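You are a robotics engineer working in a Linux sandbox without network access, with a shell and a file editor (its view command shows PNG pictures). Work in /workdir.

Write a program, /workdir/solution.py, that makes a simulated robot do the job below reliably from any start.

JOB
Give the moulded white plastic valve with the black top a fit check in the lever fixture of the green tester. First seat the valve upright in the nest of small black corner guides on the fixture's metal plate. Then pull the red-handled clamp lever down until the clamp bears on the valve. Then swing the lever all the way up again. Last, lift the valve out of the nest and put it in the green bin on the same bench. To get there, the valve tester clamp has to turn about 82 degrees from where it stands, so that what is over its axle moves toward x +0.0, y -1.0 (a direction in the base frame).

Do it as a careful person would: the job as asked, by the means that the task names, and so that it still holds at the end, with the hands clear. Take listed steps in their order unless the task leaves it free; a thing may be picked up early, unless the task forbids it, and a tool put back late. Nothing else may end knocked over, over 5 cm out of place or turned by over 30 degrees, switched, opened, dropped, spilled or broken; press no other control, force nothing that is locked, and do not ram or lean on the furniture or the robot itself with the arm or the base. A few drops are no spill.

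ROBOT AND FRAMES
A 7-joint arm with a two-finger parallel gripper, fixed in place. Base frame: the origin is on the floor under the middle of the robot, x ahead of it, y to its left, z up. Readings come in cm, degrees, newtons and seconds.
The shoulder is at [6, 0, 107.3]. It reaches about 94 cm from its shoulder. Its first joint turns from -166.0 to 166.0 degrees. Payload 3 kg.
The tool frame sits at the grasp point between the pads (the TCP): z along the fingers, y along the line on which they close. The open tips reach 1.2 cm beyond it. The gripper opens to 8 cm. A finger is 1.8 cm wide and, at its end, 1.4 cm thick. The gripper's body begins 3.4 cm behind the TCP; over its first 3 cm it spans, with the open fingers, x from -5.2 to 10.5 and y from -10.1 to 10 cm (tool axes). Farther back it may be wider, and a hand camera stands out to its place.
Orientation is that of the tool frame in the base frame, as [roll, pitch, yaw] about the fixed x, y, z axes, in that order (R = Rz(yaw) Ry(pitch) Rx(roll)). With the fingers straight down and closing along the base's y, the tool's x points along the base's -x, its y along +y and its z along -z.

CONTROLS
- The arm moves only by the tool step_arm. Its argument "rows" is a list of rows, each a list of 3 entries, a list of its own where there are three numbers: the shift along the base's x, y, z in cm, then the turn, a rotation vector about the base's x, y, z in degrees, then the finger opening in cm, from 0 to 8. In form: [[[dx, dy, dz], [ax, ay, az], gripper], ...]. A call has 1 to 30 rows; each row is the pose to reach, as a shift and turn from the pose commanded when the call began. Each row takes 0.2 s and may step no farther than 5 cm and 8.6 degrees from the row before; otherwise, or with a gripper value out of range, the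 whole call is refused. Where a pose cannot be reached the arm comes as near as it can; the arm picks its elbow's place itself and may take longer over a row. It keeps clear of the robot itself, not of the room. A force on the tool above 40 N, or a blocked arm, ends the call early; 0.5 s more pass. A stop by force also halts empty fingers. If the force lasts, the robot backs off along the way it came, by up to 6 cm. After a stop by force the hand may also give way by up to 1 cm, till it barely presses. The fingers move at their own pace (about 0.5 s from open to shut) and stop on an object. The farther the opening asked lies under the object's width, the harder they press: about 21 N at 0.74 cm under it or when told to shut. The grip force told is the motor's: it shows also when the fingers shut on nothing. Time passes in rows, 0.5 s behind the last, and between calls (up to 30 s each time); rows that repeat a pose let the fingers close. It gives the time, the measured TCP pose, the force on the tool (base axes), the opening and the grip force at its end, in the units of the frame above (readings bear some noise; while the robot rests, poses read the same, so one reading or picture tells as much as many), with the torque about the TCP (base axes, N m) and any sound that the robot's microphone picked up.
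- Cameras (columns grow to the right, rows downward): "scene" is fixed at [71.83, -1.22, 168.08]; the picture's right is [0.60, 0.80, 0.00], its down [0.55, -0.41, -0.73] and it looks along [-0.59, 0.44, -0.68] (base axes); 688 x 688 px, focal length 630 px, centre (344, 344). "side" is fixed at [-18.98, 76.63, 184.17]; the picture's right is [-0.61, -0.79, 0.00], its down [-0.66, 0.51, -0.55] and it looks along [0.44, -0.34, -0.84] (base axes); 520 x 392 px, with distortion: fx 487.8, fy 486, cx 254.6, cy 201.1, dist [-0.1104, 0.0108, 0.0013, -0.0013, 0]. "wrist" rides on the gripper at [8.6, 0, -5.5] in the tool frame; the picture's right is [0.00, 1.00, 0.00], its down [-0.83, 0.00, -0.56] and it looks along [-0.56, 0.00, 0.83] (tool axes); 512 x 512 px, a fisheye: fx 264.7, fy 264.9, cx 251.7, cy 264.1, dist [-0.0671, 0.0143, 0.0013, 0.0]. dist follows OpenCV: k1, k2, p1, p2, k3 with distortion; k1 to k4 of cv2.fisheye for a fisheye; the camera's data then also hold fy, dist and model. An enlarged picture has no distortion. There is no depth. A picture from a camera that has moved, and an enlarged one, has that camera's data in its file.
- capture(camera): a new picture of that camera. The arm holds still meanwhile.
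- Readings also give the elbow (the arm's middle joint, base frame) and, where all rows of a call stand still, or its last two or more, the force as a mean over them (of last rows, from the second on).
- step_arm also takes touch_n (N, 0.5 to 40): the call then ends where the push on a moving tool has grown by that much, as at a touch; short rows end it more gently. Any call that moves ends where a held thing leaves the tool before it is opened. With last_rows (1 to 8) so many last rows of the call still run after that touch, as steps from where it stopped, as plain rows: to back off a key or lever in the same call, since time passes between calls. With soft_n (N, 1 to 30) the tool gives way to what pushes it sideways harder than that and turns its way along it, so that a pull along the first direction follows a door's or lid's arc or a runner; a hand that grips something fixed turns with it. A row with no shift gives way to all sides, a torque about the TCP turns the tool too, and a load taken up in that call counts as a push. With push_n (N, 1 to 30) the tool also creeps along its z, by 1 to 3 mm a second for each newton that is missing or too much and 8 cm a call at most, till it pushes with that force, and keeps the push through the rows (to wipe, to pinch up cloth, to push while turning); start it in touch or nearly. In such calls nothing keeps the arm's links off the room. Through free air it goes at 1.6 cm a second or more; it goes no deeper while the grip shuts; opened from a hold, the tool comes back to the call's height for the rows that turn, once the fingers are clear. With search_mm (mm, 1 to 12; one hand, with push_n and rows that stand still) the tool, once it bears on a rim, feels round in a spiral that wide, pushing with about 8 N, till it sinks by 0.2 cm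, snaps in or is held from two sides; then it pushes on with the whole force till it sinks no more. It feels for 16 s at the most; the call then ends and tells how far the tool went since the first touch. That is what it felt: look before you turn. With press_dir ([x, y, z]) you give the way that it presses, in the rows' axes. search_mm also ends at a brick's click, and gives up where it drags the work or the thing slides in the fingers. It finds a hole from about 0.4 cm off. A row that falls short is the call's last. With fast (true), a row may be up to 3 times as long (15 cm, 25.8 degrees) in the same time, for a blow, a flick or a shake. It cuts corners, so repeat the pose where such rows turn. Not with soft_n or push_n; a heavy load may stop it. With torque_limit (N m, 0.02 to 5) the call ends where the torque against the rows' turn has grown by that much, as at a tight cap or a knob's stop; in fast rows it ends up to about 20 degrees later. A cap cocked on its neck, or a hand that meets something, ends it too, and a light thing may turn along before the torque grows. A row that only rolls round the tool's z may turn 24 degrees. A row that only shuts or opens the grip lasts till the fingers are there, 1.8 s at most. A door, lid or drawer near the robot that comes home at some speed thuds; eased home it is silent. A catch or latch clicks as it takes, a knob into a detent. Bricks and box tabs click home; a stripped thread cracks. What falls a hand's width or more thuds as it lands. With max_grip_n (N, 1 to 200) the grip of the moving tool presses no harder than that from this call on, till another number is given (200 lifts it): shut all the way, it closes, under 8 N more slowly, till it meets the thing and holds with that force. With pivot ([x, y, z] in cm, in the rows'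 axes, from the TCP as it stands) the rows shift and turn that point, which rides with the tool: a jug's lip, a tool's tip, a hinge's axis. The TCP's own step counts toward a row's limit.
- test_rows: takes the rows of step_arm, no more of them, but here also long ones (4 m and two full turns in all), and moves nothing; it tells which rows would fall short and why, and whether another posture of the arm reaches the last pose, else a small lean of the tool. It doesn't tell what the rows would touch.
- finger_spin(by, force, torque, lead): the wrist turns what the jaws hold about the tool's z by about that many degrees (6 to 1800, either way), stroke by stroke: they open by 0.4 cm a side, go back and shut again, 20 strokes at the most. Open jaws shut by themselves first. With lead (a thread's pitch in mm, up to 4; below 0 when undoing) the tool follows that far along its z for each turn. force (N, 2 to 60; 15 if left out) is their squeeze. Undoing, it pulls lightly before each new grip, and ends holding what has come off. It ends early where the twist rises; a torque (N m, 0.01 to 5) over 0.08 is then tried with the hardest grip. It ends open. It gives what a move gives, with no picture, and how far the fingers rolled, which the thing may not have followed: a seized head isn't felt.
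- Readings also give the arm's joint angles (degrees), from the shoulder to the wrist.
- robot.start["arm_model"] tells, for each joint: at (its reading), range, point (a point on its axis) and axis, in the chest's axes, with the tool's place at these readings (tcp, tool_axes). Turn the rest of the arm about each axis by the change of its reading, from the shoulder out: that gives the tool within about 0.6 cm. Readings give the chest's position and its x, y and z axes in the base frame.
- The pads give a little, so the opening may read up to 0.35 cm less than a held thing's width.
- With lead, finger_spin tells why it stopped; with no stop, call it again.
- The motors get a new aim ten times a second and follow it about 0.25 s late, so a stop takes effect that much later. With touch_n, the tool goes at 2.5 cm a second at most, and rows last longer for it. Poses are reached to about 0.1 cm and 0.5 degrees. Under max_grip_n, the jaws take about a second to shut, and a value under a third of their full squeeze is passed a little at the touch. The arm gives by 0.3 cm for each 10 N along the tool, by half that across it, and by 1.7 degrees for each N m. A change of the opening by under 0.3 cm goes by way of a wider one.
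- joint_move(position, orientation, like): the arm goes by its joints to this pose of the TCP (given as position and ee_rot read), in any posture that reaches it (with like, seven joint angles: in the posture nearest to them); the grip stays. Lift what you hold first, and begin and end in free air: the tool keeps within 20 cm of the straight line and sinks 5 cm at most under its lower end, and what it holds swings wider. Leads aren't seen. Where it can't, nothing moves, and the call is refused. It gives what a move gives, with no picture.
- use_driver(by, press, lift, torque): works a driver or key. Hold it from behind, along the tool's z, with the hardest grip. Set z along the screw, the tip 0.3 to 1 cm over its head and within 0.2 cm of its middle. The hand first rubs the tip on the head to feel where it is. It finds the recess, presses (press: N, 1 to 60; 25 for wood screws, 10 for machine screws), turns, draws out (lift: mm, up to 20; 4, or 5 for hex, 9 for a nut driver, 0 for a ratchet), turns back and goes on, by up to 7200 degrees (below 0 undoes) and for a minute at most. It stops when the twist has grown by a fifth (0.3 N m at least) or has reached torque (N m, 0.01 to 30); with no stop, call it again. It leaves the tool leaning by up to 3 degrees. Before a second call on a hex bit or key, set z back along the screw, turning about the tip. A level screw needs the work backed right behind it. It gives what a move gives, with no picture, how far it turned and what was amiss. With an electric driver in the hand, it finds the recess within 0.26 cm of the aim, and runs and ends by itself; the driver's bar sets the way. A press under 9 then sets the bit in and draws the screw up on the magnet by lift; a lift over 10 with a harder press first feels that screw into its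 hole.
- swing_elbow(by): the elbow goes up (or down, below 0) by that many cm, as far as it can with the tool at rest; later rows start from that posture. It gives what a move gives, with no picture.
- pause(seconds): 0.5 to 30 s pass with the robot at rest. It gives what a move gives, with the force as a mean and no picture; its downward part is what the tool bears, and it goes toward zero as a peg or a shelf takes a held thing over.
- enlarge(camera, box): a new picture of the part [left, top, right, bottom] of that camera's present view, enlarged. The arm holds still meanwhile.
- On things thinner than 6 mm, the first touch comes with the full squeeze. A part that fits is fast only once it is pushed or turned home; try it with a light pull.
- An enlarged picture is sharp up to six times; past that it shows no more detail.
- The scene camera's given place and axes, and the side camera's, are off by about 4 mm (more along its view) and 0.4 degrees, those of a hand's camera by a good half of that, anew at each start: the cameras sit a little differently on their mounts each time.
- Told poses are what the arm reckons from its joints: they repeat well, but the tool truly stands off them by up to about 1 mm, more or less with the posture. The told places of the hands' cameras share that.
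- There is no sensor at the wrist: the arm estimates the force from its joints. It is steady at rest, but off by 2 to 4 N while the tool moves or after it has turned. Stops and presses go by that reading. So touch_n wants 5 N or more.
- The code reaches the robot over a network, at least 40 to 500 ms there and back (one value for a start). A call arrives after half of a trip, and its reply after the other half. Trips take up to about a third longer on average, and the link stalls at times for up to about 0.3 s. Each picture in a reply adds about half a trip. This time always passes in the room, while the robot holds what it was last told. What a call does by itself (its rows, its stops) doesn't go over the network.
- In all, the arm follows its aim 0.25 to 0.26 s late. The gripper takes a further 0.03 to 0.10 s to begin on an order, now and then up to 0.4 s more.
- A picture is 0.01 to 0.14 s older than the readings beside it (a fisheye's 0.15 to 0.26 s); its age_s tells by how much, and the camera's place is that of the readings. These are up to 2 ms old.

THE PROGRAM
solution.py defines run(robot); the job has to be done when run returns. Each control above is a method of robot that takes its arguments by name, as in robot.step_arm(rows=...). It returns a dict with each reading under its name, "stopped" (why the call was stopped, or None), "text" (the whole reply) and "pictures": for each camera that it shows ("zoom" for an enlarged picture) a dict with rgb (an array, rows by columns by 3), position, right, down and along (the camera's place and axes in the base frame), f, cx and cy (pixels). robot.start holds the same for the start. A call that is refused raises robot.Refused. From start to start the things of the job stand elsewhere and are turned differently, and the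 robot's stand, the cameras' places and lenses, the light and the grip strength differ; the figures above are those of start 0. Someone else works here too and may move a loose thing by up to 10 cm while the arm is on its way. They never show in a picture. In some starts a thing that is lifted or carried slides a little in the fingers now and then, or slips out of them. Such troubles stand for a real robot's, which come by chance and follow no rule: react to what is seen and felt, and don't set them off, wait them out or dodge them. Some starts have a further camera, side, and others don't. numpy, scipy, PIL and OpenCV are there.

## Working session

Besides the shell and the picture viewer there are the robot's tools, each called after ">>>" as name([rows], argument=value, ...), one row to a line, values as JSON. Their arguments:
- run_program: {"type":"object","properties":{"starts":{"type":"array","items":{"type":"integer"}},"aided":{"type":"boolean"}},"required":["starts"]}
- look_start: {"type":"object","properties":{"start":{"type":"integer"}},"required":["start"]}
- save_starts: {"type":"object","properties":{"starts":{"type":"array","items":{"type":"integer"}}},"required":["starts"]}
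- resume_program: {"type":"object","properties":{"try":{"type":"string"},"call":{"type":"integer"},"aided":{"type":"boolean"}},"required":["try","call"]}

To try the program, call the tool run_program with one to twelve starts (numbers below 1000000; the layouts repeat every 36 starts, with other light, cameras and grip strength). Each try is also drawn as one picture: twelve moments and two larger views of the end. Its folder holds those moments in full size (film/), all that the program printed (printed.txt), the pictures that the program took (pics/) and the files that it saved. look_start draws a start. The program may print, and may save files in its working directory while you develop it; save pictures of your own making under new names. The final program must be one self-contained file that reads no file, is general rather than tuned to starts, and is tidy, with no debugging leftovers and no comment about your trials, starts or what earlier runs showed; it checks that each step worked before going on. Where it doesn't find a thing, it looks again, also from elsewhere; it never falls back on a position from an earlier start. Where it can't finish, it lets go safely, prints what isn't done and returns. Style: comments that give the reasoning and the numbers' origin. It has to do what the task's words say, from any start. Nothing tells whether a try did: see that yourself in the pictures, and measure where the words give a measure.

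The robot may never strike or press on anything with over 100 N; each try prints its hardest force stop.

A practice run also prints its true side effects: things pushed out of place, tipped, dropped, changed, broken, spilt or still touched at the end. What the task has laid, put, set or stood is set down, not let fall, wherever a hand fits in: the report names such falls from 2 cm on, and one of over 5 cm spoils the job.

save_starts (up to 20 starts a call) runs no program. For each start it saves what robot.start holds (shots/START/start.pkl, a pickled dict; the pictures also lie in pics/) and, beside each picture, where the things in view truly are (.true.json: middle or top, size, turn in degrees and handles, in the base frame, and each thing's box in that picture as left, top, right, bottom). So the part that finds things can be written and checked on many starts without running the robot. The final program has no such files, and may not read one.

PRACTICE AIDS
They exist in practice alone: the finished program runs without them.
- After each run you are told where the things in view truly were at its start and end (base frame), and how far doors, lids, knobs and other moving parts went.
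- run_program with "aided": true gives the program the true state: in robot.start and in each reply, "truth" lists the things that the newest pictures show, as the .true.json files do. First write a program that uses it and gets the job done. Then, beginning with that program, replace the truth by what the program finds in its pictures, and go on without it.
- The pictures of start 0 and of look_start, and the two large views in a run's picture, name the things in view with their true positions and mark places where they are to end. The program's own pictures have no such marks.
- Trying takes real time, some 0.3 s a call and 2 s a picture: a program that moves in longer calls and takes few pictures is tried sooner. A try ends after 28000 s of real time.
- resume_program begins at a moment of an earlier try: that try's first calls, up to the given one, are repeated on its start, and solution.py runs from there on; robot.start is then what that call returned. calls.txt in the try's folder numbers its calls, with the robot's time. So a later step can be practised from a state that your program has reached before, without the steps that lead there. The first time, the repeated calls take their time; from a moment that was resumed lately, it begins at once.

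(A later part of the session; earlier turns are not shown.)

>>> run_program(starts=[95,96,97,98,99,82,36,55,74,567890], aided=true)

```text
start 95: the program ran to its end; ended at 224 s after 110 calls; force stops 0; side effects: none; picture: runs/038_start95/film.png
truly, at the start (base frame, cm): solenoid valve middle [11.0, 45.9, 88.3], turned 113.0 degrees; valve tester nest top [44.5, 58.7, 87.0], turned -45.0 degrees; valve tester clamp middle [49.1, 63.3, 106.8], turned to 85.0 degrees (shut -3.0, open 85.0); parts bin middle [32.5, 35.7, 88.0], turned -32.0 degrees
truly, at the end (base frame, cm): solenoid valve middle [32.2, 35.2, 88.6], turned 147.0 degrees; valve tester nest top [44.5, 58.7, 87.0], turned -45.0 degrees; valve tester clamp middle [49.1, 63.3, 106.8], turned to 85.0 degrees (shut -3.0, open 85.0); parts bin middle [32.4, 35.6, 88.0], turned -32.0 degrees; valve tester power switch middle [50.6, 41.2, 95.0], turned to 90.0 degrees (shut 0.0, open 90.0); valve tester air dial middle [56.1, 35.6, 95.0], turned to 0.0 degrees (shut 0.0, open 120.0); valve tester start button middle [62.0, 30.5, 95.0], slid to -0.0 (shut 0.0, open 0.4); valve tester right sealing cup middle [49.5, 53.8, 88.7], slid to -0.0 (shut 0.0, open 2.6); valve tester left sealing cup middle [39.6, 63.6, 88.7], slid to -0.0 (shut 0.0, open 2.6); hose cuff middle [14.5, 53.4, 87.7], turned 45.0 degrees
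truly, parts that move: valve tester clamp turns from -3 (shut) to 85 (open) degrees: 85 at the start, -0.7 to 85 on the way, 85 at the end; valve tester power switch turns from 0 (shut) to 90 (open) degrees: 90 at the start, 90 to 90 on the way, 90 at the end; valve tester air dial turns from 0 (shut) to 120 (open) degrees: 0 at the start, 0 to 0 on the way, 0 at the end; valve tester right sealing cup slides from 0 (shut) to 26 (open) mm: -0 at the start, -0 to -0 on the way, -0 at the end; valve tester start button slides from 0 (shut) to 4 (open) mm: -0 at the start, -0 to -0 on the way, -0 at the end; valve tester left sealing cup slides from 0 (shut) to 26 (open) mm: -0 at the start, -0 to -0 on the way, -0 at the end; valve bench top drawer slides from 0 (shut) to 382 (open) mm: 0 at the start, 0 to 0 on the way, 0 at the end; valve bench middle drawer slides from 0 (shut) to 382 (open) mm: 0 at the start, 0 to 0 on the way, 0 at the end
   48 STOP stopped in row 8: the held thing left the tool; the commande [16.6 44.5 93.4]
   48 carry False 0.00 [ -9.9 -29.7   6.4] ya [-0.7 -0.3 -0.4]
   48 carry False 0.00 [ -9.9 -29.7   6.4] ya [-0.7 -0.3 -0.4]
   48 carry False 0.00 [ -9.9 -29.7   6.4] ya [-0.7 -0.3 -0.4]
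  142 SHORT [ 45.   6.  14. 129. -17.  24.  27.]  [0.2 0.2 0.8]

start 96: the program ran to its end; ended at 228 s after 105 calls; force stops 0; side effects: none; picture: runs/038_start96/film.png
truly, at the start (base frame, cm): solenoid valve middle [28.0, 43.4, 88.3], turned 37.0 degrees; valve tester nest top [20.0, 68.0, 87.0], turned 0.0 degrees; valve tester clamp middle [20.0, 74.5, 106.8], turned to 85.0 degrees (shut -3.0, open 85.0); parts bin middle [54.8, 40.8, 88.0], turned 55.0 degrees; hose cuff middle [6.0, 38.5, 87.7], turned 90.0 degrees
truly, at the end (base frame, cm): solenoid valve middle [54.7, 40.6, 88.6], turned -45.0 degrees; valve tester nest top [20.0, 68.0, 87.0], turned 0.0 degrees; valve tester clamp middle [20.0, 74.5, 106.8], turned to 85.0 degrees (shut -3.0, open 85.0); parts bin middle [54.8, 40.8, 88.0], turned 55.0 degrees; valve tester start button middle [52.3, 60.4, 95.0], slid to -0.0 (shut 0.0, open 0.4); valve tester air dial middle [44.5, 59.9, 95.0], turned to 0.0 degrees (shut 0.0, open 120.0); valve tester power switch middle [36.7, 59.9, 95.0], turned to 90.0 degrees (shut 0.0, open 90.0)
truly, parts that move: valve tester clamp turns from -3 (shut) to 85 (open) degrees: 85 at the start, -0.7 to 85 on the way, 85 at the end; valve tester power switch turns from 0 (shut) to 90 (open) degrees: 90 at the start, 90 to 90 on the way, 90 at the end; valve tester left sealing cup slides from 0 (shut) to 26 (open) mm: -0 at the start, -0 to -0 on the way, -0 at the end; valve tester right sealing cup slides from 0 (shut) to 26 (open) mm: -0 at the start, -0 to -0 on the way, -0 at the end; valve tester air dial turns from 0 (shut) to 120 (open) degrees: 0 at the start, 0 to 0 on the way, 0 at the end; valve tester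 start button slides from 0 (shut) to 4 (open) mm: -0 at the start, -0 to -0 on the way, -0 at the end; valve bench top drawer slides from 0 (shut) to 382 (open) mm: 0 at the start, 0 to 0 on the way, 0 at the end; valve bench middle drawer slides from 0 (shut) to 382 (open) mm: 0 at the start, 0 to 0 on the way, 0 at the end

start 97: the program ran to its end; ended at 209 s after 99 calls; force stops 0; side effects: none; picture: runs/038_start97/film.png
truly, at the start (base frame, cm): solenoid valve middle [3.4, 38.0, 88.3], turned -164.0 degrees; valve tester nest top [15.0, 63.0, 87.0], turned 0.0 degrees; valve tester clamp middle [15.0, 69.5, 106.8], turned to 85.0 degrees (shut -3.0, open 85.0); parts bin middle [35.6, 40.1, 88.0], turned -150.0 degrees; valve tester power switch middle [31.7, 54.9, 95.0], turned to 90.0 degrees (shut 0.0, open 90.0); valve tester air dial middle [39.5, 54.9, 95.0], turned to 0.0 degrees (shut 0.0, open 120.0); water strainer middle [28.4, 82.2, 148.5], turned -3.0 degrees
truly, at the end (base frame, cm): solenoid valve middle [35.6, 40.0, 88.6], turned 149.0 degrees; valve tester nest top [15.0, 63.0, 87.0], turned 0.0 degrees; valve tester clamp middle [15.0, 69.5, 106.8], turned to 85.0 degrees (shut -3.0, open 85.0); parts bin middle [35.6, 40.1, 88.0], turned -150.0 degrees; valve tester start button middle [47.3, 55.4, 95.0], slid to -0.0 (shut 0.0, open 0.4); valve tester air dial middle [39.5, 54.9, 95.0], turned to 0.0 degrees (shut 0.0, open 120.0); valve tester power switch middle [31.7, 54.9, 95.0], turned to 90.0 degrees (shut 0.0, open 90.0); valve tester right sealing cup middle [22.0, 63.0, 88.7], slid to -0.0 (shut 0.0, open 2.6)
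truly, parts that move: valve tester clamp turns from -3 (shut) to 85 (open) degrees: 85 at the start, -0.7 to 85 on the way, 85 at the end; valve tester power switch turns from 0 (shut) to 90 (open) degrees: 90 at the start, 90 to 90 on the way, 90 at the end; valve tester air dial turns from 0 (shut) to 120 (open) degrees: 0 at the start, 0 to 0 on the way, 0 at the end; valve tester right sealing cup slides from 0 (shut) to 26 (open) mm: -0 at the start, -0 to -0 on the way, -0 at the end; valve tester start button slides from 0 (shut) to 4 (open) mm: -0 at the start, -0 to -0 on the way, -0 at the end; valve tester left sealing cup slides from 0 (shut) to 26 (open) mm: -0 at the start, -0 to -0 on the way, -0 at the end; valve bench top drawer slides from 0 (shut) to 382 (open) mm: 0 at the start, 0 to 0 on the way, 0 at the end; valve bench middle drawer slides from 0 (shut) to 382 (open) mm: 0 at the start, 0 to 0 on the way, 0 at the end
  154 elbow [ 69.  -2. -26. 109.  -1.  73. -47.] [ 69.  -2. -26. 109.  -1.  73. -47.] 0.01 None

start 98: the program ran to its end; ended at 244 s after 115 calls; force stops 0; side effects: none; picture: runs/038_start98/film.png
truly, at the start (base frame, cm): solenoid valve middle [14.6, 30.1, 88.3], turned -129.0 degrees; valve tester nest top [20.0, 63.0, 87.0], turned 0.0 degrees; valve tester clamp middle [20.0, 69.5, 106.8], turned to 85.0 degrees (shut -3.0, open 85.0); parts bin middle [68.9, 45.9, 88.0], turned 150.0 degrees; valve tester air dial middle [44.5, 54.9, 95.0], turned to 0.0 degrees (shut 0.0, open 120.0); valve tester power switch middle [36.7, 54.9, 95.0], turned to 90.0 degrees (shut 0.0, open 90.0); valve tester start button middle [52.3, 55.4, 95.0], slid to -0.0 (shut 0.0, open 0.4)
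truly, at the end (base frame, cm): solenoid valve middle [68.8, 45.9, 88.6], turned -30.0 degrees; valve tester nest top [20.0, 63.0, 87.0], turned 0.0 degrees; valve tester clamp middle [20.0, 69.5, 106.8], turned to 85.0 degrees (shut -3.0, open 85.0); parts bin middle [68.9, 45.9, 88.0], turned 149.0 degrees; valve tester start button middle [52.3, 55.4, 95.0], slid to -0.0 (shut 0.0, open 0.4); valve tester air dial middle [44.5, 54.9, 95.0], turned to 0.0 degrees (shut 0.0, open 120.0); valve tester power switch middle [36.7, 54.9, 95.0], turned to 90.0 degrees (shut 0.0, open 90.0); valve tester right sealing cup middle [27.0, 63.0, 88.7], slid to -0.0 (shut 0.0, open 2.6)
truly, parts that move: valve tester clamp turns from -3 (shut) to 85 (open) degrees: 85 at the start, -0.7 to 85 on the way, 85 at the end; valve tester air dial turns from 0 (shut) to 120 (open) degrees: 0 at the start, 0 to 0 on the way, 0 at the end; valve tester power switch turns from 0 (shut) to 90 (open) degrees: 90 at the start, 90 to 90 on the way, 90 at the end; valve tester start button slides from 0 (shut) to 4 (open) mm: -0 at the start, -0 to -0 on the way, -0 at the end; valve tester right sealing cup slides from 0 (shut) to 26 (open) mm: -0 at the start, -0 to -0 on the way, -0 at the end; valve tester left sealing cup slides from 0 (shut) to 26 (open) mm: -0 at the start, -0 to -0 on the way, -0 at the end; brush balancer turntable turns from 0 (shut) to 360 (open) degrees: 0 at the start, 0 to 0 on the way, 0 at the end
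  164 elbow [-34.  23.  84. 100. -24.  78. -36.] [ 27.   5.  12. 101.  -0.  74. -51.] 0.05 None

start 99: the program ran to its end; ended at 210 s after 106 calls; force stops 0; side effects: none; picture: runs/038_start99/film.png
truly, at the start (base frame, cm): solenoid valve middle [45.5, 6.6, 88.3], turned 74.0 degrees; valve tester nest top [65.8, 30.4, 87.0], turned -45.0 degrees; valve tester clamp middle [70.3, 35.0, 106.8], turned to 85.0 degrees (shut -3.0, open 85.0); parts bin middle [78.6, -16.8, 88.0], turned 140.0 degrees
truly, at the end (base frame, cm): solenoid valve middle [78.4, -16.7, 88.6], turned 78.0 degrees; valve tester nest top [65.8, 30.4, 87.0], turned -45.0 degrees; valve tester clamp middle [70.3, 35.0, 106.8], turned to 85.0 degrees (shut -3.0, open 85.0); parts bin middle [78.6, -16.8, 88.0], turned 140.0 degrees; valve tester start button middle [83.2, 2.2, 95.0], slid to -0.0 (shut 0.0, open 0.4); valve tester air dial middle [77.4, 7.4, 95.0], turned to 0.0 degrees (shut 0.0, open 120.0); valve tester power switch middle [71.8, 12.9, 95.0], turned to 90.0 degrees (shut 0.0, open 90.0); valve tester right sealing cup middle [70.7, 25.5, 88.7], slid to -0.0 (shut 0.0, open 2.6)
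truly, parts that move: valve tester clamp turns from -3 (shut) to 85 (open) degrees: 85 at the start, -0.7 to 85 on the way, 85 at the end; valve tester power switch turns from 0 (shut) to 90 (open) degrees: 90 at the start, 90 to 90 on the way, 90 at the end; valve tester air dial turns from 0 (shut) to 120 (open) degrees: 0 at the start, 0 to 0 on the way, 0 at the end; valve tester left sealing cup slides from 0 (shut) to 26 (open) mm: -0 at the start, -0 to -0 on the way, -0 at the end; valve tester right sealing cup slides from 0 (shut) to 26 (open) mm: -0 at the start, -0 to -0 on the way, -0 at the end; valve tester start button slides from 0 (shut) to 4 (open) mm: -0 at the start, -0 to -0 on the way, -0 at the end; valve bench top drawer slides from 0 (shut) to 382 (open) mm: 0 at the start, 0 to 0 on the way, 0 at the end; valve bench middle drawer slides from 0 (shut) to 382 (open) mm: 0 at the start, 0 to 0 on the way, 0 at the end
  111 SHORT [ -5.   2.  29. 133.  17.  25. -35.]  [0.3 0.2 0.7]

start 82: the program ran to its end; ended at 240 s after 119 calls; force stops 0; side effects: none; picture: runs/038_start82/film.png
truly, at the start (base frame, cm): solenoid valve middle [15.7, 40.0, 88.3], turned -112.0 degrees; valve tester nest top [20.0, 68.0, 87.0], turned 0.0 degrees; valve tester clamp middle [20.0, 74.5, 106.8], turned to 85.0 degrees (shut -3.0, open 85.0); parts bin middle [56.9, 44.7, 88.0], turned -170.0 degrees; hose cuff middle [2.9, 43.0, 87.7], turned 90.0 degrees
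truly, at the end (base frame, cm): solenoid valve middle [56.3, 44.6, 88.6], turned 131.0 degrees; valve tester nest top [20.0, 68.0, 87.0], turned 0.0 degrees; valve tester clamp middle [20.0, 74.5, 106.8], turned to 85.0 degrees (shut -3.0, open 85.0); parts bin middle [56.9, 44.7, 88.0], turned -170.0 degrees; valve tester start button middle [52.3, 60.4, 95.0], slid to -0.0 (shut 0.0, open 0.4); valve tester air dial middle [44.5, 59.9, 95.0], turned to 0.0 degrees (shut 0.0, open 120.0); valve tester power switch middle [36.7, 59.9, 95.0], turned to 90.0 degrees (shut 0.0, open 90.0); valve tester right sealing cup middle [27.0, 68.0, 88.7], slid to -0.0 (shut 0.0, open 2.6)
truly, parts that move: valve tester clamp turns from -3 (shut) to 85 (open) degrees: 85 at the start, -0.7 to 85 on the way, 85 at the end; valve tester power switch turns from 0 (shut) to 90 (open) degrees: 90 at the start, 90 to 90 on the way, 90 at the end; valve tester air dial turns from 0 (shut) to 120 (open) degrees: 0 at the start, 0 to 0 on the way, 0 at the end; valve tester right sealing cup slides from 0 (shut) to 26 (open) mm: -0 at the start, -0 to -0 on the way, -0 at the end; valve tester left sealing cup slides from 0 (shut) to 26 (open) mm: -0 at the start, -0 to -0 on the way, -0 at the end; valve tester start button slides from 0 (shut) to 4 (open) mm: -0 at the start, -0 to -0 on the way, -0 at the end; valve bench top drawer slides from 0 (shut) to 382 (open) mm: 0 at the start, 0 to 0 on the way, 0 at the end; valve bench middle drawer slides from 0 (shut) to 382 (open) mm: 0 at the start, 0 to 0 on the way, 0 at the end
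  113 SHORT [ 96.   5. -19. 131.  18.  24. -29.]  [-0.   0.2  0.7]
  175 STOP stopped in row 10: the held thing left the tool; the command [19.9 56.6 94.8]
  175 carry False 0.00 [  0.  -11.3   7.8] ya [0.2 0.  0.3]
  175 carry False 0.00 [  0.  -11.3   7.8] ya [0.2 0.  0.3]
  175 carry False 0.00 [  0.  -11.3   7.8] ya [0.2 0.  0.3]

start 36: the program ran to its end; ended at 221 s after 100 calls; force stops 0; side effects: none; picture: runs/038_start36/film.png
truly, at the start (base frame, cm): solenoid valve middle [19.6, 35.3, 88.3], turned -67.0 degrees; valve tester nest top [20.0, 68.0, 87.0], turned 0.0 degrees; valve tester clamp middle [20.0, 74.5, 106.8], turned to 85.0 degrees (shut -3.0, open 85.0); parts bin middle [44.5, 46.1, 88.0], turned -47.0 degrees
truly, at the end (base frame, cm): solenoid valve middle [44.9, 45.9, 88.6], turned -47.0 degrees; valve tester nest top [20.0, 68.0, 87.0], turned 0.0 degrees; valve tester clamp middle [20.0, 74.5, 106.8], turned to 85.0 degrees (shut -3.0, open 85.0); parts bin middle [44.5, 46.1, 88.0], turned -47.0 degrees; valve tester start button middle [52.3, 60.4, 95.0], slid to -0.0 (shut 0.0, open 0.4); valve tester air dial middle [44.5, 59.9, 95.0], turned to 0.0 degrees (shut 0.0, open 120.0); valve tester power switch middle [36.7, 59.9, 95.0], turned to 90.0 degrees (shut 0.0, open 90.0); valve tester right sealing cup middle [27.0, 68.0, 88.7], slid to -0.0 (shut 0.0, open 2.6)
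truly, parts that move: valve tester clamp turns from -3 (shut) to 85 (open) degrees: 85 at the start, -0.7 to 85 on the way, 85 at the end; valve tester power switch turns from 0 (shut) to 90 (open) degrees: 90 at the start, 90 to 90 on the way, 90 at the end; valve tester air dial turns from 0 (shut) to 120 (open) degrees: 0 at the start, 0 to 0 on the way, 0 at the end; valve tester right sealing cup slides from 0 (shut) to 26 (open) mm: -0 at the start, -0 to -0 on the way, -0 at the end; valve tester start button slides from 0 (shut) to 4 (open) mm: -0 at the start, -0 to -0 on the way, -0 at the end; valve tester left sealing cup slides from 0 (shut) to 26 (open) mm: -0 at the start, -0 to -0 on the way, -0 at the end; valve bench top drawer slides from 0 (shut) to 382 (open) mm: 0 at the start, 0 to 0 on the way, 0 at the end; valve bench middle drawer slides from 0 (shut) to 382 (open) mm: 0 at the start, 0 to 0 on the way, 0 at the end

start 55: the program ran to its end; ended at 359 s after 190 calls; force stops 0; side effects: none; picture: runs/038_start55/film.png
truly, at the start (base frame, cm): solenoid valve middle [18.0, 29.2, 88.3], turned -19.0 degrees; valve tester nest top [20.0, 63.0, 87.0], turned 0.0 degrees; valve tester clamp middle [20.0, 69.5, 106.8], turned to 85.0 degrees (shut -3.0, open 85.0); parts bin middle [60.1, 43.1, 88.0], turned -40.0 degrees
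truly, at the end (base frame, cm): solenoid valve middle [59.8, 43.0, 88.6], turned -41.0 degrees; valve tester nest top [20.0, 63.0, 87.0], turned 0.0 degrees; valve tester clamp middle [20.0, 69.5, 106.8], turned to 85.0 degrees (shut -3.0, open 85.0); parts bin middle [60.1, 43.1, 88.0], turned -40.0 degrees; valve tester start button middle [52.3, 55.4, 95.0], slid to -0.0 (shut 0.0, open 0.4); valve tester air dial middle [44.5, 54.9, 95.0], turned to 0.0 degrees (shut 0.0, open 120.0); valve tester power switch middle [36.7, 54.9, 95.0], turned to 90.0 degrees (shut 0.0, open 90.0); valve tester right sealing cup middle [27.0, 63.0, 88.7], slid to -0.0 (shut 0.0, open 2.6)
truly, parts that move: valve tester clamp turns from -3 (shut) to 85 (open) degrees: 85 at the start, -0.7 to 85 on the way, 85 at the end; valve tester power switch turns from 0 (shut) to 90 (open) degrees: 90 at the start, 90 to 90 on the way, 90 at the end; valve tester air dial turns from 0 (shut) to 120 (open) degrees: 0 at the start, 0 to 0 on the way, 0 at the end; valve tester start button slides from 0 (shut) to 4 (open) mm: -0 at the start, -0 to -0 on the way, -0 at the end; valve tester right sealing cup slides from 0 (shut) to 26 (open) mm: -0 at the start, -0 to -0 on the way, -0 at the end; valve tester left sealing cup slides from 0 (shut) to 26 (open) mm: -0 at the start, -0 to -0 on the way, -0 at the end; valve bench top drawer slides from 0 (shut) to 382 (open) mm: 0 at the start, 0 to 0 on the way, 0 at the end; valve bench middle drawer slides from 0 (shut) to 382 (open) mm: 0 at the start, 0 to 0 on the way, 0 at the end
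   42 pick False 6.00 [  88.  -22.  -19.  155.   -9.   61. -176.] 0.00
   50 pick False 6.00 [  87.  -12.  -23.  146.   -8.   60. -182.] 0.00
   67 STOP stopped in row 3: the held thing left the tool; the commande [25.6 35.2 93.1]
   70 pick False 6.00 [  84.  -10.  -21.  138.   -6.   65. -186.] 0.00
  101 STOP stopped in row 10: the held thing left the tool; the command [17.8 42.5 93.7]
  101 carry False 0.00 [ -2.  -20.6   6.7] ya [ 1.2 -1.1  0.4]
  101 carry False 0.00 [ -2.  -20.6   6.7] ya [ 1.2 -1.1  0.4]
  101 carry False 0.00 [ -2.  -20.6   6.7] ya [ 1.2 -1.1  0.4]
  107 valve [0.88, 0.88, 0.83] [  4.  -19.1  -0.4] yaw -14 tilt 90 err [-0.1  0.1] -1 ttilt 90
  107 grasp ('side 180 lean -90 at [-0.  -0.7  1.5]', 187, 'skew', 0) 204
  123 valve [0.92, 0.92] [  4.1 -19.4  -0.4] yaw -14 tilt 90 err [-0.  -0.2] -1 ttilt 90
  132 carry False 3.20 [  4.5 -18.    3.6] ya [-0.8 -1.2 -1. ]
  132 carry False 3.20 [  4.5 -18.    3.6] ya [-0.8 -1.2 -1. ]
  159 grasp ('side 180 lean -66 at [-0.  -0.6  1.8]', 82, 'skew', 0) 2
  162 valve [0.88, 0.88] [  1.8 -19.1  -0.4] yaw -119 tilt 90 err [-0.3 -0.2] 1 ttilt 90
  202 loose [0.97, 0.97] bin [ 40.7 -19.9  -2. ] yaw -41 tilt 0 err [0.4 0.1] -1 cuff [-17.6 -29.3] MOVED
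  300 elbow [-27.  63. 107.  96. -61. 102. -14.] [  7.   6.  34. 101.  -3.  75. -48.] 0.04 None
  300 loose [0.95, 0.95, 0.88, 0.88] bin [ 40.2 -19.9  -2. ] yaw -40 tilt 0 err [-0.2  0. ] -1 cuff [-14.3 -29.5] MOVED
  338 loose [0.97, 0.97] bin [ 40.2 -19.9  -2. ] yaw -40 tilt 0 err [-0.2  0. ] -1 cuff [-17.8 -29.3] MOVED
  358 loose [0.81, 0.81, 0.82, 0.83] bin [ 40.2 -19.8  -2. ] yaw -40 tilt 0 err [-0.2  0.2] -1 cuff [-14.5 -29.5] MOVED

start 74: the program ran to its end; ended at 186 s after 94 calls; force stops 0; side effects: none; picture: runs/038_start74/film.png
truly, at the start (base frame, cm): solenoid valve middle [43.4, 21.1, 88.3], turned -126.0 degrees; valve tester nest top [58.7, 37.5, 87.0], turned -45.0 degrees; valve tester clamp middle [63.3, 42.0, 106.8], turned to 85.0 degrees (shut -3.0, open 85.0); parts bin middle [49.8, 9.2, 88.0], turned 150.0 degrees; valve tester power switch middle [64.8, 19.9, 95.0], turned to 90.0 degrees (shut 0.0, open 90.0)
truly, at the end (base frame, cm): solenoid valve middle [49.9, 9.1, 88.6], turned -90.0 degrees; valve tester nest top [58.7, 37.5, 87.0], turned -45.0 degrees; valve tester clamp middle [63.3, 42.0, 106.8], turned to 85.0 degrees (shut -3.0, open 85.0); parts bin middle [49.8, 9.2, 88.0], turned 150.0 degrees; valve tester power switch middle [64.8, 19.9, 95.0], turned to 90.0 degrees (shut 0.0, open 90.0); valve tester air dial middle [70.3, 14.4, 95.0], turned to 0.0 degrees (shut 0.0, open 120.0); valve tester start button middle [76.2, 9.3, 95.0], slid to -0.0 (shut 0.0, open 0.4); valve tester right sealing cup middle [63.6, 32.5, 88.7], slid to -0.0 (shut 0.0, open 2.6); hose cuff middle [28.6, 27.2, 87.7], turned 45.0 degrees; valve tester left sealing cup middle [53.8, 42.4, 88.7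], slid to -0.0 (shut 0.0, open 2.6)
truly, parts that move: valve tester clamp turns from -3 (shut) to 85 (open) degrees: 85 at the start, -0.7 to 85 on the way, 85 at the end; valve tester power switch turns from 0 (shut) to 90 (open) degrees: 90 at the start, 90 to 90 on the way, 90 at the end; valve tester air dial turns from 0 (shut) to 120 (open) degrees: 0 at the start, 0 to 0 on the way, 0 at the end; valve tester start button slides from 0 (shut) to 4 (open) mm: -0 at the start, -0 to -0 on the way, -0 at the end; valve tester right sealing cup slides from 0 (shut) to 26 (open) mm: -0 at the start, -0 to -0 on the way, -0 at the end; valve tester left sealing cup slides from 0 (shut) to 26 (open) mm: -0 at the start, -0 to -0 on the way, -0 at the end; valve bench top drawer slides from 0 (shut) to 382 (open) mm: 0 at the start, 0 to 0 on the way, 0 at the end; valve bench middle drawer slides from 0 (shut) to 382 (open) mm: 0 at the start, 0 to 0 on the way, 0 at the end

start 567890: the program ran to its end; ended at 336 s after 186 calls; force stops 0; side effects: none; picture: runs/038_start567890/film.png
truly, at the start (base frame, cm): solenoid valve middle [14.6, 30.1, 88.3], turned -129.0 degrees; valve tester nest top [20.0, 63.0, 87.0], turned 0.0 degrees; valve tester clamp middle [20.0, 69.5, 106.8], turned to 85.0 degrees (shut -3.0, open 85.0); parts bin middle [68.9, 45.9, 88.0], turned 150.0 degrees; hose cuff middle [12.8, 38.0, 87.7], turned 90.0 degrees; valve tester left sealing cup middle [13.0, 63.0, 88.7], slid to -0.0 (shut 0.0, open 2.6)
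truly, at the end (base frame, cm): solenoid valve middle [69.0, 45.9, 88.6], turned -112.0 degrees; valve tester nest top [20.0, 63.0, 87.0], turned 0.0 degrees; valve tester clamp middle [20.0, 69.5, 106.8], turned to 85.0 degrees (shut -3.0, open 85.0); parts bin middle [68.9, 45.9, 88.0], turned 150.0 degrees; valve tester start button middle [52.3, 55.4, 95.0], slid to -0.0 (shut 0.0, open 0.4); valve tester air dial middle [44.5, 54.9, 95.0], turned to 0.0 degrees (shut 0.0, open 120.0); valve tester power switch middle [36.7, 54.9, 95.0], turned to 90.0 degrees (shut 0.0, open 90.0)
truly, parts that move: valve tester clamp turns from -3 (shut) to 85 (open) degrees: 85 at the start, -0.7 to 85 on the way, 85 at the end; valve tester left sealing cup slides from 0 (shut) to 26 (open) mm: -0 at the start, -0 to -0 on the way, -0 at the end; valve tester power switch turns from 0 (shut) to 90 (open) degrees: 90 at the start, 90 to 90 on the way, 90 at the end; valve tester air dial turns from 0 (shut) to 120 (open) degrees: 0 at the start, 0 to 0 on the way, 0 at the end; valve tester right sealing cup slides from 0 (shut) to 26 (open) mm: -0 at the start, -0 to -0 on the way, -0 at the end; valve tester start button slides from 0 (shut) to 4 (open) mm: -0 at the start, -0 to -0 on the way, -0 at the end; valve bench top drawer slides from 0 (shut) to 382 (open) mm: 0 at the start, 0 to 0 on the way, 0 at the end; valve bench middle drawer slides from 0 (shut) to 382 (open) mm: 0 at the start, 0 to 0 on the way, 0 at the end
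  183 pick False 5.99 [ 54.  15.  24. 118.  -4.  35. -11.] 0.00
  183 grasp ('side 180 lean -66 at [-0.  -1.2  2. ]', 190, 'skew', 0) 228
  239 grasp ('side 90 lean 14 at [ 0.3 -0.   2.8]', -11, 'skew', 30) 54
  334 elbow [-24.  69. 110.  94. -66. 107. -13.] [  5.   7.  36. 100.  -4.  75. -49.] 0.09 None
```

```bash
cd /workdir && grep -v "arc\|held" runs/038_start567890/trace.txt | cut -c1-200; echo ------; grep -v "arc\|held" runs/038_start55/trace.txt | cut -c1-200 | head -40
```

```text
   13 joints [ 61. -18.   1. 120.   0.  78. -28.]
   13 nest [0.73] err [0.1 0.2] -0
   21 nest [0.73] err [0.  0.2] 0
   28 joints [ 61. -17.   1. 119.   0.  78. -28.]
   28 loose [0.95, 0.95, 0.85, 0.85] bin [ 49.  -17.3  -2. ] yaw 149 tilt 0 err [0.2 0.2] -1 cuff [ -7.2 -25.1] 
   28 valve [0.74, 0.73] [ -5.6 -33.    1.3] yaw -131 tilt 0 err [-0.1  0.1] -1
   28 grasp ('side -0 lean 14 at [0.  0.  1.5]', -115, 'skew', 0) 2
   43 valve [0.58, 0.61] [ -5.4 -33.4   1.3] yaw -128 tilt 0 err [ 0.2 -0.3] 1
   53 pick True 3.19 [ 36. -35.  51. 166.  20.  47. 103.] 2.04
   81 carry True 3.19 [ 0.  -0.   4.8] yaw - [ 0.4 -0.7 -1.6]
   87 valve [0.87, 0.87] [-0.  -0.1  3.3] yaw -2 tilt 0 err [0.  0.2] -2
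   87 seated True
   94 lever 85.00 85.00
  124 swing True 0.75 [-2.4 -4.7 11.2] 2.18 [  1.   8.  72. 142.  -3.  15. -16.]
  147 swing True 85.28 [-0.8 -1.3 -9.9] 2.18 [-47. -23. 117. 101.  41.  44. -37.]
  151 lever 85.31 85.00
  158 valve [0.88, 0.87] [ 0.  -0.1  3.3] yaw -0 tilt 0 err [0.  0.2] 0
  158 seated True
  171 elbow [-17.  11.  61.  99. -10.  76. -45.] [ 35.   6.   5.  99.  -1.  75. -51.] 0.06 None
  171 joints [ 35.   6.   5.  99.  -1.  75. -51.]
  171 loose [0.99, 0.99, 0.85, 0.85] bin [ 48.9 -17.3  -2. ] yaw 149 tilt 0 err [0.1 0.2] -1 cuff [ -7.2 -25.1] 
  171 grasp ('side -0 lean 14 at [0.  0.  1.5]', 13, 'skew', 0) 54
  183 valve [0.85, 0.85, 0.85] [0.8 3.7 3.3] yaw -3 tilt 0 err [-0.   0.3] -2
  183 pick False 5.99 [ 54.  15.  24. 118.  -4.  35. -11.] 0.00
  183 grasp False 54
  183 grasp ('side 180 lean -66 at [-0.  -1.2  2. ]', 190, 'skew', 0) 228
  203 valve [0.8, 0.8] [0.7 3.3 3.3] yaw -2 tilt 0 err [-0.1 -0.1] -0
  212 pick True 3.18 [   1.   68.   74.  119. -161.   23.  -86.] 0.00
  236 carry True 3.18 [ 3.8 -8.   5.3] yaw - [ 0.1 -0.4  1.1]
  239   short row 5, 6, 7, 8, 9, 10, 11 (row 5: joint 7 at its end (1 is at the shoulder); short by 0.2 cm and 31.0 degrees;
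  239   short row 5, 6, 7, 8 (row 5: joint 7 at its end (1 is at the shoulder); short by 0.2 cm and 31.0 degrees; another po
  239   short row 5, 6, 7, 8, 9, 10, 11 (row 5: joint 7 at its end (1 is at the shoulder); short by 0.2 cm and 31.0 degrees;
  239   short row 5, 6, 7, 8, 9, 10, 11 (row 5: joint 7 at its end (1 is at the shoulder); short by 0.2 cm and 31.0 degrees;
  239   short row 5, 6, 7, 8 (row 5: joint 7 at its end (1 is at the shoulder); short by 0.2 cm and 31.0 degrees; another po
  239   short row 5, 6, 7, 8, 9, 10, 11 (row 5: joint 7 at its end (1 is at the shoulder); short by 0.1 cm and 31.0 degrees;
  239   short row 5, 6, 7, 8 (row 5: joint 7 at its end (1 is at the shoulder); short by 0.2 cm and 31.0 degrees; another po
  239   short row 5, 6, 7, 8 (row 5: joint 7 at its end (1 is at the shoulder); short by 0.1 cm and 31.0 degrees; another po
  239   short row 5, 6, 7, 8 (row 5: joint 7 at its end (1 is at the shoulder); short by 0.1 cm and 31.0 degrees; another po
  239   short row 5, 6, 7, 8 (row 5: joint 7 at its end (1 is at the shoulder); short by 0.1 cm and 31.0 degrees; another po
  239   short row 5, 6, 7, 8, 9, 10, 11 (row 5: joint 7 at its end (1 is at the shoulder); short by 0.2 cm and 37.0 degrees;
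  239   short row 5, 6, 7, 8, 9, 10, 11 (row 5: joint 7 at its end (1 is at the shoulder); short by 0.2 cm and 37.0 degrees;
  239   short row 5, 6, 7, 8 (row 5: joint 7 at its end (1 is at the shoulder); short by 0.2 cm and 37.0 degrees; another po
  239   short row 5, 6, 7, 8, 9, 10, 11 (row 5: joint 7 at its end (1 is at the shoulder); short by 0.2 cm and 37.0 degrees;
  239   short row 5, 6, 7, 8 (row 5: joint 7 at its end (1 is at the shoulder); short by 0.1 cm and 31.0 degrees; another po
  239   short row 5, 6, 7, 8, 9, 10, 11 (row 5: joint 7 at its end (1 is at the shoulder); short by 0.1 cm and 31.0 degrees;
  239   short row 5, 6, 7, 8, 9, 10, 11 (row 5: joint 7 at its end (1 is at the shoulder); short by 0.2 cm and 37.0 degrees;
  239   short row 5, 6, 7, 8, 9, 10, 11 (row 5: joint 7 at its end (1 is at the shoulder); short by 0.1 cm and 31.0 degrees;
  239   short row 5, 6, 7, 8 (row 5: joint 7 at its end (1 is at the shoulder); short by 0.1 cm and 31.0 degrees; another po
  239   short row 5, 6, 7, 8 (row 5: joint 7 at its end (1 is at the shoulder); short by 0.1 cm and 31.0 degrees; another po
  239   short row 5, 6, 7, 8 (row 5: joint 7 at its end (1 is at the shoulder); short by 0.2 cm and 37.0 degrees; another po
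  239   short row 5, 6, 7, 8 (row 5: joint 7 at its end (1 is at the shoulder); short by 0.1 cm and 31.0 degrees; another po
  239   short row 5, 6, 7, 8 (row 5: joint 7 at its end (1 is at the shoulder); short by 0.1 cm and 31.0 degrees; another po
  239   short row 5, 6, 7, 8, 9, 10, 11 (row 5: joint 7 at its end (1 is at the shoulder); short by 0.2 cm and 37.0 degrees;
  239   short row 5, 6, 7, 8, 9, 10, 11 (row 5: joint 7 at its end (1 is at the shoulder); short by 0.2 cm and 37.0 degrees;
  239   short row 5, 6, 7, 8 (row 5: joint 7 at its end (1 is at the shoulder); short by 0.2 cm and 37.0 degrees; another po
  239   short row 5, 6, 7, 8, 9, 10, 11 (row 5: joint 7 at its end (1 is at the shoulder); short by 0.2 cm and 37.0 degrees;
  239   short row 5, 6, 7, 8, 10, 11, 12 (row 5: joint 7 at its end (1 is at the shoulder); short by 0.3 cm and 25.0 degrees
  239   short row 5, 6, 7, 8 (row 5: joint 7 at its end (1 is at the shoulder); short by 0.2 cm and 37.0 degrees; another po
  239   short row 5, 6, 7, 8, 9, 10, 11 (row 5: joint 7 at its end (1 is at the shoulder); short by 0.1 cm and 31.0 degrees;
  239   short row 5, 6, 7, 8, 9, 10, 11 (row 5: joint 7 at its end (1 is at the shoulder); short by 0.3 cm and 25.0 degrees;
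  239   short row 5, 6, 7, 8 (row 5: joint 7 at its end (1 is at the shoulder); short by 0.2 cm and 37.0 degrees; another po
  239   short row 5, 6, 7, 8 (row 5: joint 7 at its end (1 is at the shoulder); short by 0.3 cm and 25.0 degrees; another po
  239   short row 5, 6, 7, 8, 9, 10, 11 (row 5: joint 7 at its end (1 is at the shoulder); short by 0.2 cm and 37.0 degrees;
  239   short row 5, 6, 7, 8, 9, 10, 11 (row 5: joint 7 at its end (1 is at the shoulder); short by 0.2 cm and 37.0 degrees;
  239   short row 5, 6, 7, 8 (row 5: joint 7 at its end (1 is at the shoulder); short by 0.2 cm and 37.0 degrees; another po
  239   short row 5, 6, 7, 8, 9, 10, 11 (row 5: joint 7 at its end (1 is at the shoulder); short by 0.2 cm and 37.0 degrees;
  239   short row 5, 6, 7, 8 (row 5: joint 7 at its end (1 is at the shoulder); short by 0.2 cm and 37.0 degrees; another po
  239   short row 5, 6, 7, 8 (row 5: joint 7 at its end (1 is at the shoulder); short by 0.2 cm and 37.0 degrees; another po
  239   short row 5, 6, 7, 8, 10, 11, 12 (row 5: joint 7 at its end (1 is at the shoulder); short by 0.1 cm and 25.0 degrees
  239   short row 5, 6, 7, 8, 9, 10, 11 (row 5: joint 7 at its end (1 is at the shoulder); short by 0.1 cm and 25.0 degrees;
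  239   short row 5, 6, 7, 8 (row 5: joint 7 at its end (1 is at the shoulder); short by 0.1 cm and 25.0 degrees; another po
  239   short row 5, 6, 7, 8 (row 5: joint 7 at its end (1 is at the shoulder); short by 0.3 cm and 25.0 degrees; another po
  239   short row 5, 6, 7, 8 (row 5: joint 7 at its end (1 is at the shoulder); short by 0.1 cm and 25.0 degrees; another po
  239   short row 5, 6, 7, 8, 10, 11, 12 (row 5: joint 7 at its end (1 is at the shoulder); short by 0.3 cm and 25.0 degrees
  239   short row 5, 6, 7, 8 (row 5: joint 7 at its end (1 is at the shoulder); short by 0.1 cm and 25.0 degrees; another po
  239   short row 5, 6, 7, 8 (row 5: joint 7 at its end (1 is at the shoulder); short by 0.1 cm and 25.0 degrees; another po
  239   short row 5, 6, 7, 8 (row 5: joint 7 at its end (1 is at the shoulder); short by 0.1 cm and 25.0 degrees; another po
  239   short row 5, 6, 7, 8, 10, 11, 12 (row 5: joint 7 at its end (1 is at the shoulder); short by 0.1 cm and 25.0 degrees
  239   short row 5, 6, 7, 8, 9, 10, 11 (row 5: joint 7 at its end (1 is at the shoulder); short by 0.1 cm and 25.0 degrees;
  239   short row 5, 6, 7, 8 (row 5: joint 7 at its end (1 is at the shoulder); short by 0.1 cm and 25.0 degrees; another po
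  239   short row 5, 6, 7, 8 (row 5: joint 7 at its end (1 is at the shoulder); short by 0.1 cm and 25.0 degrees; another po
  239   short row 5, 6, 7, 8 (row 5: joint 7 at its end (1 is at the shoulder); short by 0.1 cm and 25.0 degrees; no clear p
  239   short row 5, 6, 7, 8, 10, 11, 12, 13 (row 5: joint 7 at its end (1 is at the shoulder); short by 0.3 cm and 25.0 deg
  239 grasp ('side 90 lean 14 at [ 0.3 -0.   2.8]', -11, 'skew', 30) 54
  273 valve [0.78, 0.83] [ 5.3 -7.9  3.3] yaw -90 tilt 0 err [0.1 0.1] 0
  283 pick True 4.13 [ -6.  81.  97. 124. -91.  83.  58.] 0.00
  322 carry True 4.12 [ 48.9 -17.6   4.5] ya [-0.7 -0.5 -0.6]
  334 elbow [-24.  69. 110.  94. -66. 107. -13.] [  5.   7.  36. 100.  -4.  75. -49.] 0.09 None
  334 joints [  5.   7.  36. 100.  -4.  75. -49.]
  334 loose [0.88, 0.88, 0.84, 0.84] bin [ 48.9 -17.3  -2. ] yaw 149 tilt 0 err [0.1 0.2] -1 cuff [ -7.  -25.2] 
  334 valve [0.74, 0.84] [ 49.3 -17.3   1.6] yaw -116 tilt 0 err [0.4 0.3] -4
  334 binned True
  334 cpu 78.72
------
   15 elbow [ 82. -19. -18. 120.  -6.  78. -22.] [ 62. -18.   0. 120.   0.  78. -28.] 0.02 None
   15 joints [ 62. -18.   0. 120.   0.  78. -28.]
   15 nest [0.71] err [-0.2  0.3] -0
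   22 nest [0.72] err [-0.2  0.2] -0
   28 joints [ 62. -17.   0. 120.   0.  78. -28.]
   28 loose [0.9, 0.9, 0.91, 0.92] bin [ 40.2 -19.8  -2. ] yaw -41 tilt 0 err [-0.2  0.1] -1 cuff [-14.  -29.5] 
   28 valve [0.73, 0.7] [ -2.  -33.9   1.3] yaw -18 tilt 0 err [-0.3  0.1] 1
   28 grasp ('side 180 lean 14 at [0.  0.  1.5]', 184, 'skew', 0) 2
   42 valve [0.59, 0.76, 0.76] [  3.  -30.5   1.3] yaw -18 tilt 0 err [-2.9 -2.7] -1
   42 pick False 6.00 [  88.  -22.  -19.  155.   -9.   61. -176.] 0.00
   42   short row 4, 5, 6, 7, 8, 9, 10 (row 4: joint 2, 7 at its end (1 is at the shoulder); short by 0.4 cm and 99.0 degree
   42   short row 4, 5, 6, 7, 8, 9, 10 (row 4: joint 2, 7 at its end (1 is at the shoulder); short by 0.4 cm and 98.0 degree
   42   short row 4, 5, 6, 7, 8, 9, 10 (row 4: joint 2, 7 at its end (1 is at the shoulder); short by 0.5 cm and 98.0 degree
   42 grasp ('side 180 lean 14 at [0.  0.  1.5]', 189, 'skew', 0) 2
   50 valve [0.83, 0.83, 0.82] [  5.9 -28.2   1.3] yaw -18 tilt 0 err [ 0.1 -0.4] -2
   50 pick False 6.00 [  87.  -12.  -23.  146.   -8.   60. -182.] 0.00
   50   short row 4, 5, 6, 7, 8, 9 (row 4: joint 2, 7 at its end (1 is at the shoulder); short by 0.3 cm and 102.0 degrees; 
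   50   short row 4, 5, 6, 7, 8, 9 (row 4: joint 2, 7 at its end (1 is at the shoulder); short by 0.3 cm and 102.0 degrees; 
   50   short row 4, 5, 6, 7 (row 4: joint 2, 7 at its end (1 is at the shoulder); short by 0.3 cm and 102.0 degrees; anothe
   50 grasp ('side 180 lean 14 at [0.  0.  1.5]', 191, 'skew', 0) 2
   57 valve [0.81, 0.83] [  5.8 -28.3   1.3] yaw -17 tilt 0 err [-0.  -0.5] 0
   70 pick False 6.00 [  84.  -10.  -21.  138.   -6.   65. -186.] 0.00
   79 joints [ 62. -18.   0. 120.  -0.  77. -28.]
   79 loose [0.9, 0.9, 0.93, 0.93] bin [ 40.2 -19.8  -2. ] yaw -40 tilt 0 err [-0.1  0.1] -1 cuff [-14.  -29.5] 
   79 valve [0.91, 0.88] [  6.1 -27.8   1.3] yaw -15 tilt 0 err [-0.3  0.1] 1
   79 grasp ('side -0 lean 14 at [0.  0.  1.5]', 14, 'skew', 0) 2
   89 valve [0.89, 0.88] [  6.3 -27.5   1.3] yaw -15 tilt 0 err [-0.1  0.3] 0
   98 pick True 3.20 [ 63. -14.  -2. 164.   9.  17. -22.] 0.12
  101 carry False 0.00 [ -2.  -20.6   6.7] ya [ 1.2 -1.1  0.4]
  101 carry False 0.00 [ -2.  -20.6   6.7] ya [ 1.2 -1.1  0.4]
  101 carry False 0.00 [ -2.  -20.6   6.7] ya [ 1.2 -1.1  0.4]
  107 joints [ 68. -31.   6. 143.   4.  68. -18.]
  107 loose [0.74, 0.74, 0.87, 0.87] bin [ 40.7 -19.9  -2. ] yaw -41 tilt 0 err [0.4 0.1] -1 cuff [-13.9 -29.5] 
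  107 valve [0.88, 0.88, 0.83] [  4.  -19.1  -0.4] yaw -14 tilt 90 err [-0.1  0.1] -1 ttilt 90
  107   short row 4, 5, 6, 7, 8 (row 4: the arm would meet the robot's body; short by 0.2 cm and 11.0 degrees; another postu
  107 grasp False 2
  107   short row 7 (row 7: joint 7 at its end (1 is at the shoulder); short by 5.2 cm and 303.0 degrees; another posture of
  107   short row 7 (row 7: joint 7 at its end (1 is at the shoulder); short by 3.4 cm and 303.0 degrees; another posture of
  107 grasp ('side 180 lean -90 at [-0.  -0.7  1.5]', 187, 'skew', 0) 204
  123 valve [0.92, 0.92] [  4.1 -19.4  -0.4] yaw -14 tilt 90 err [-0.  -0.2] -1 ttilt 90
```

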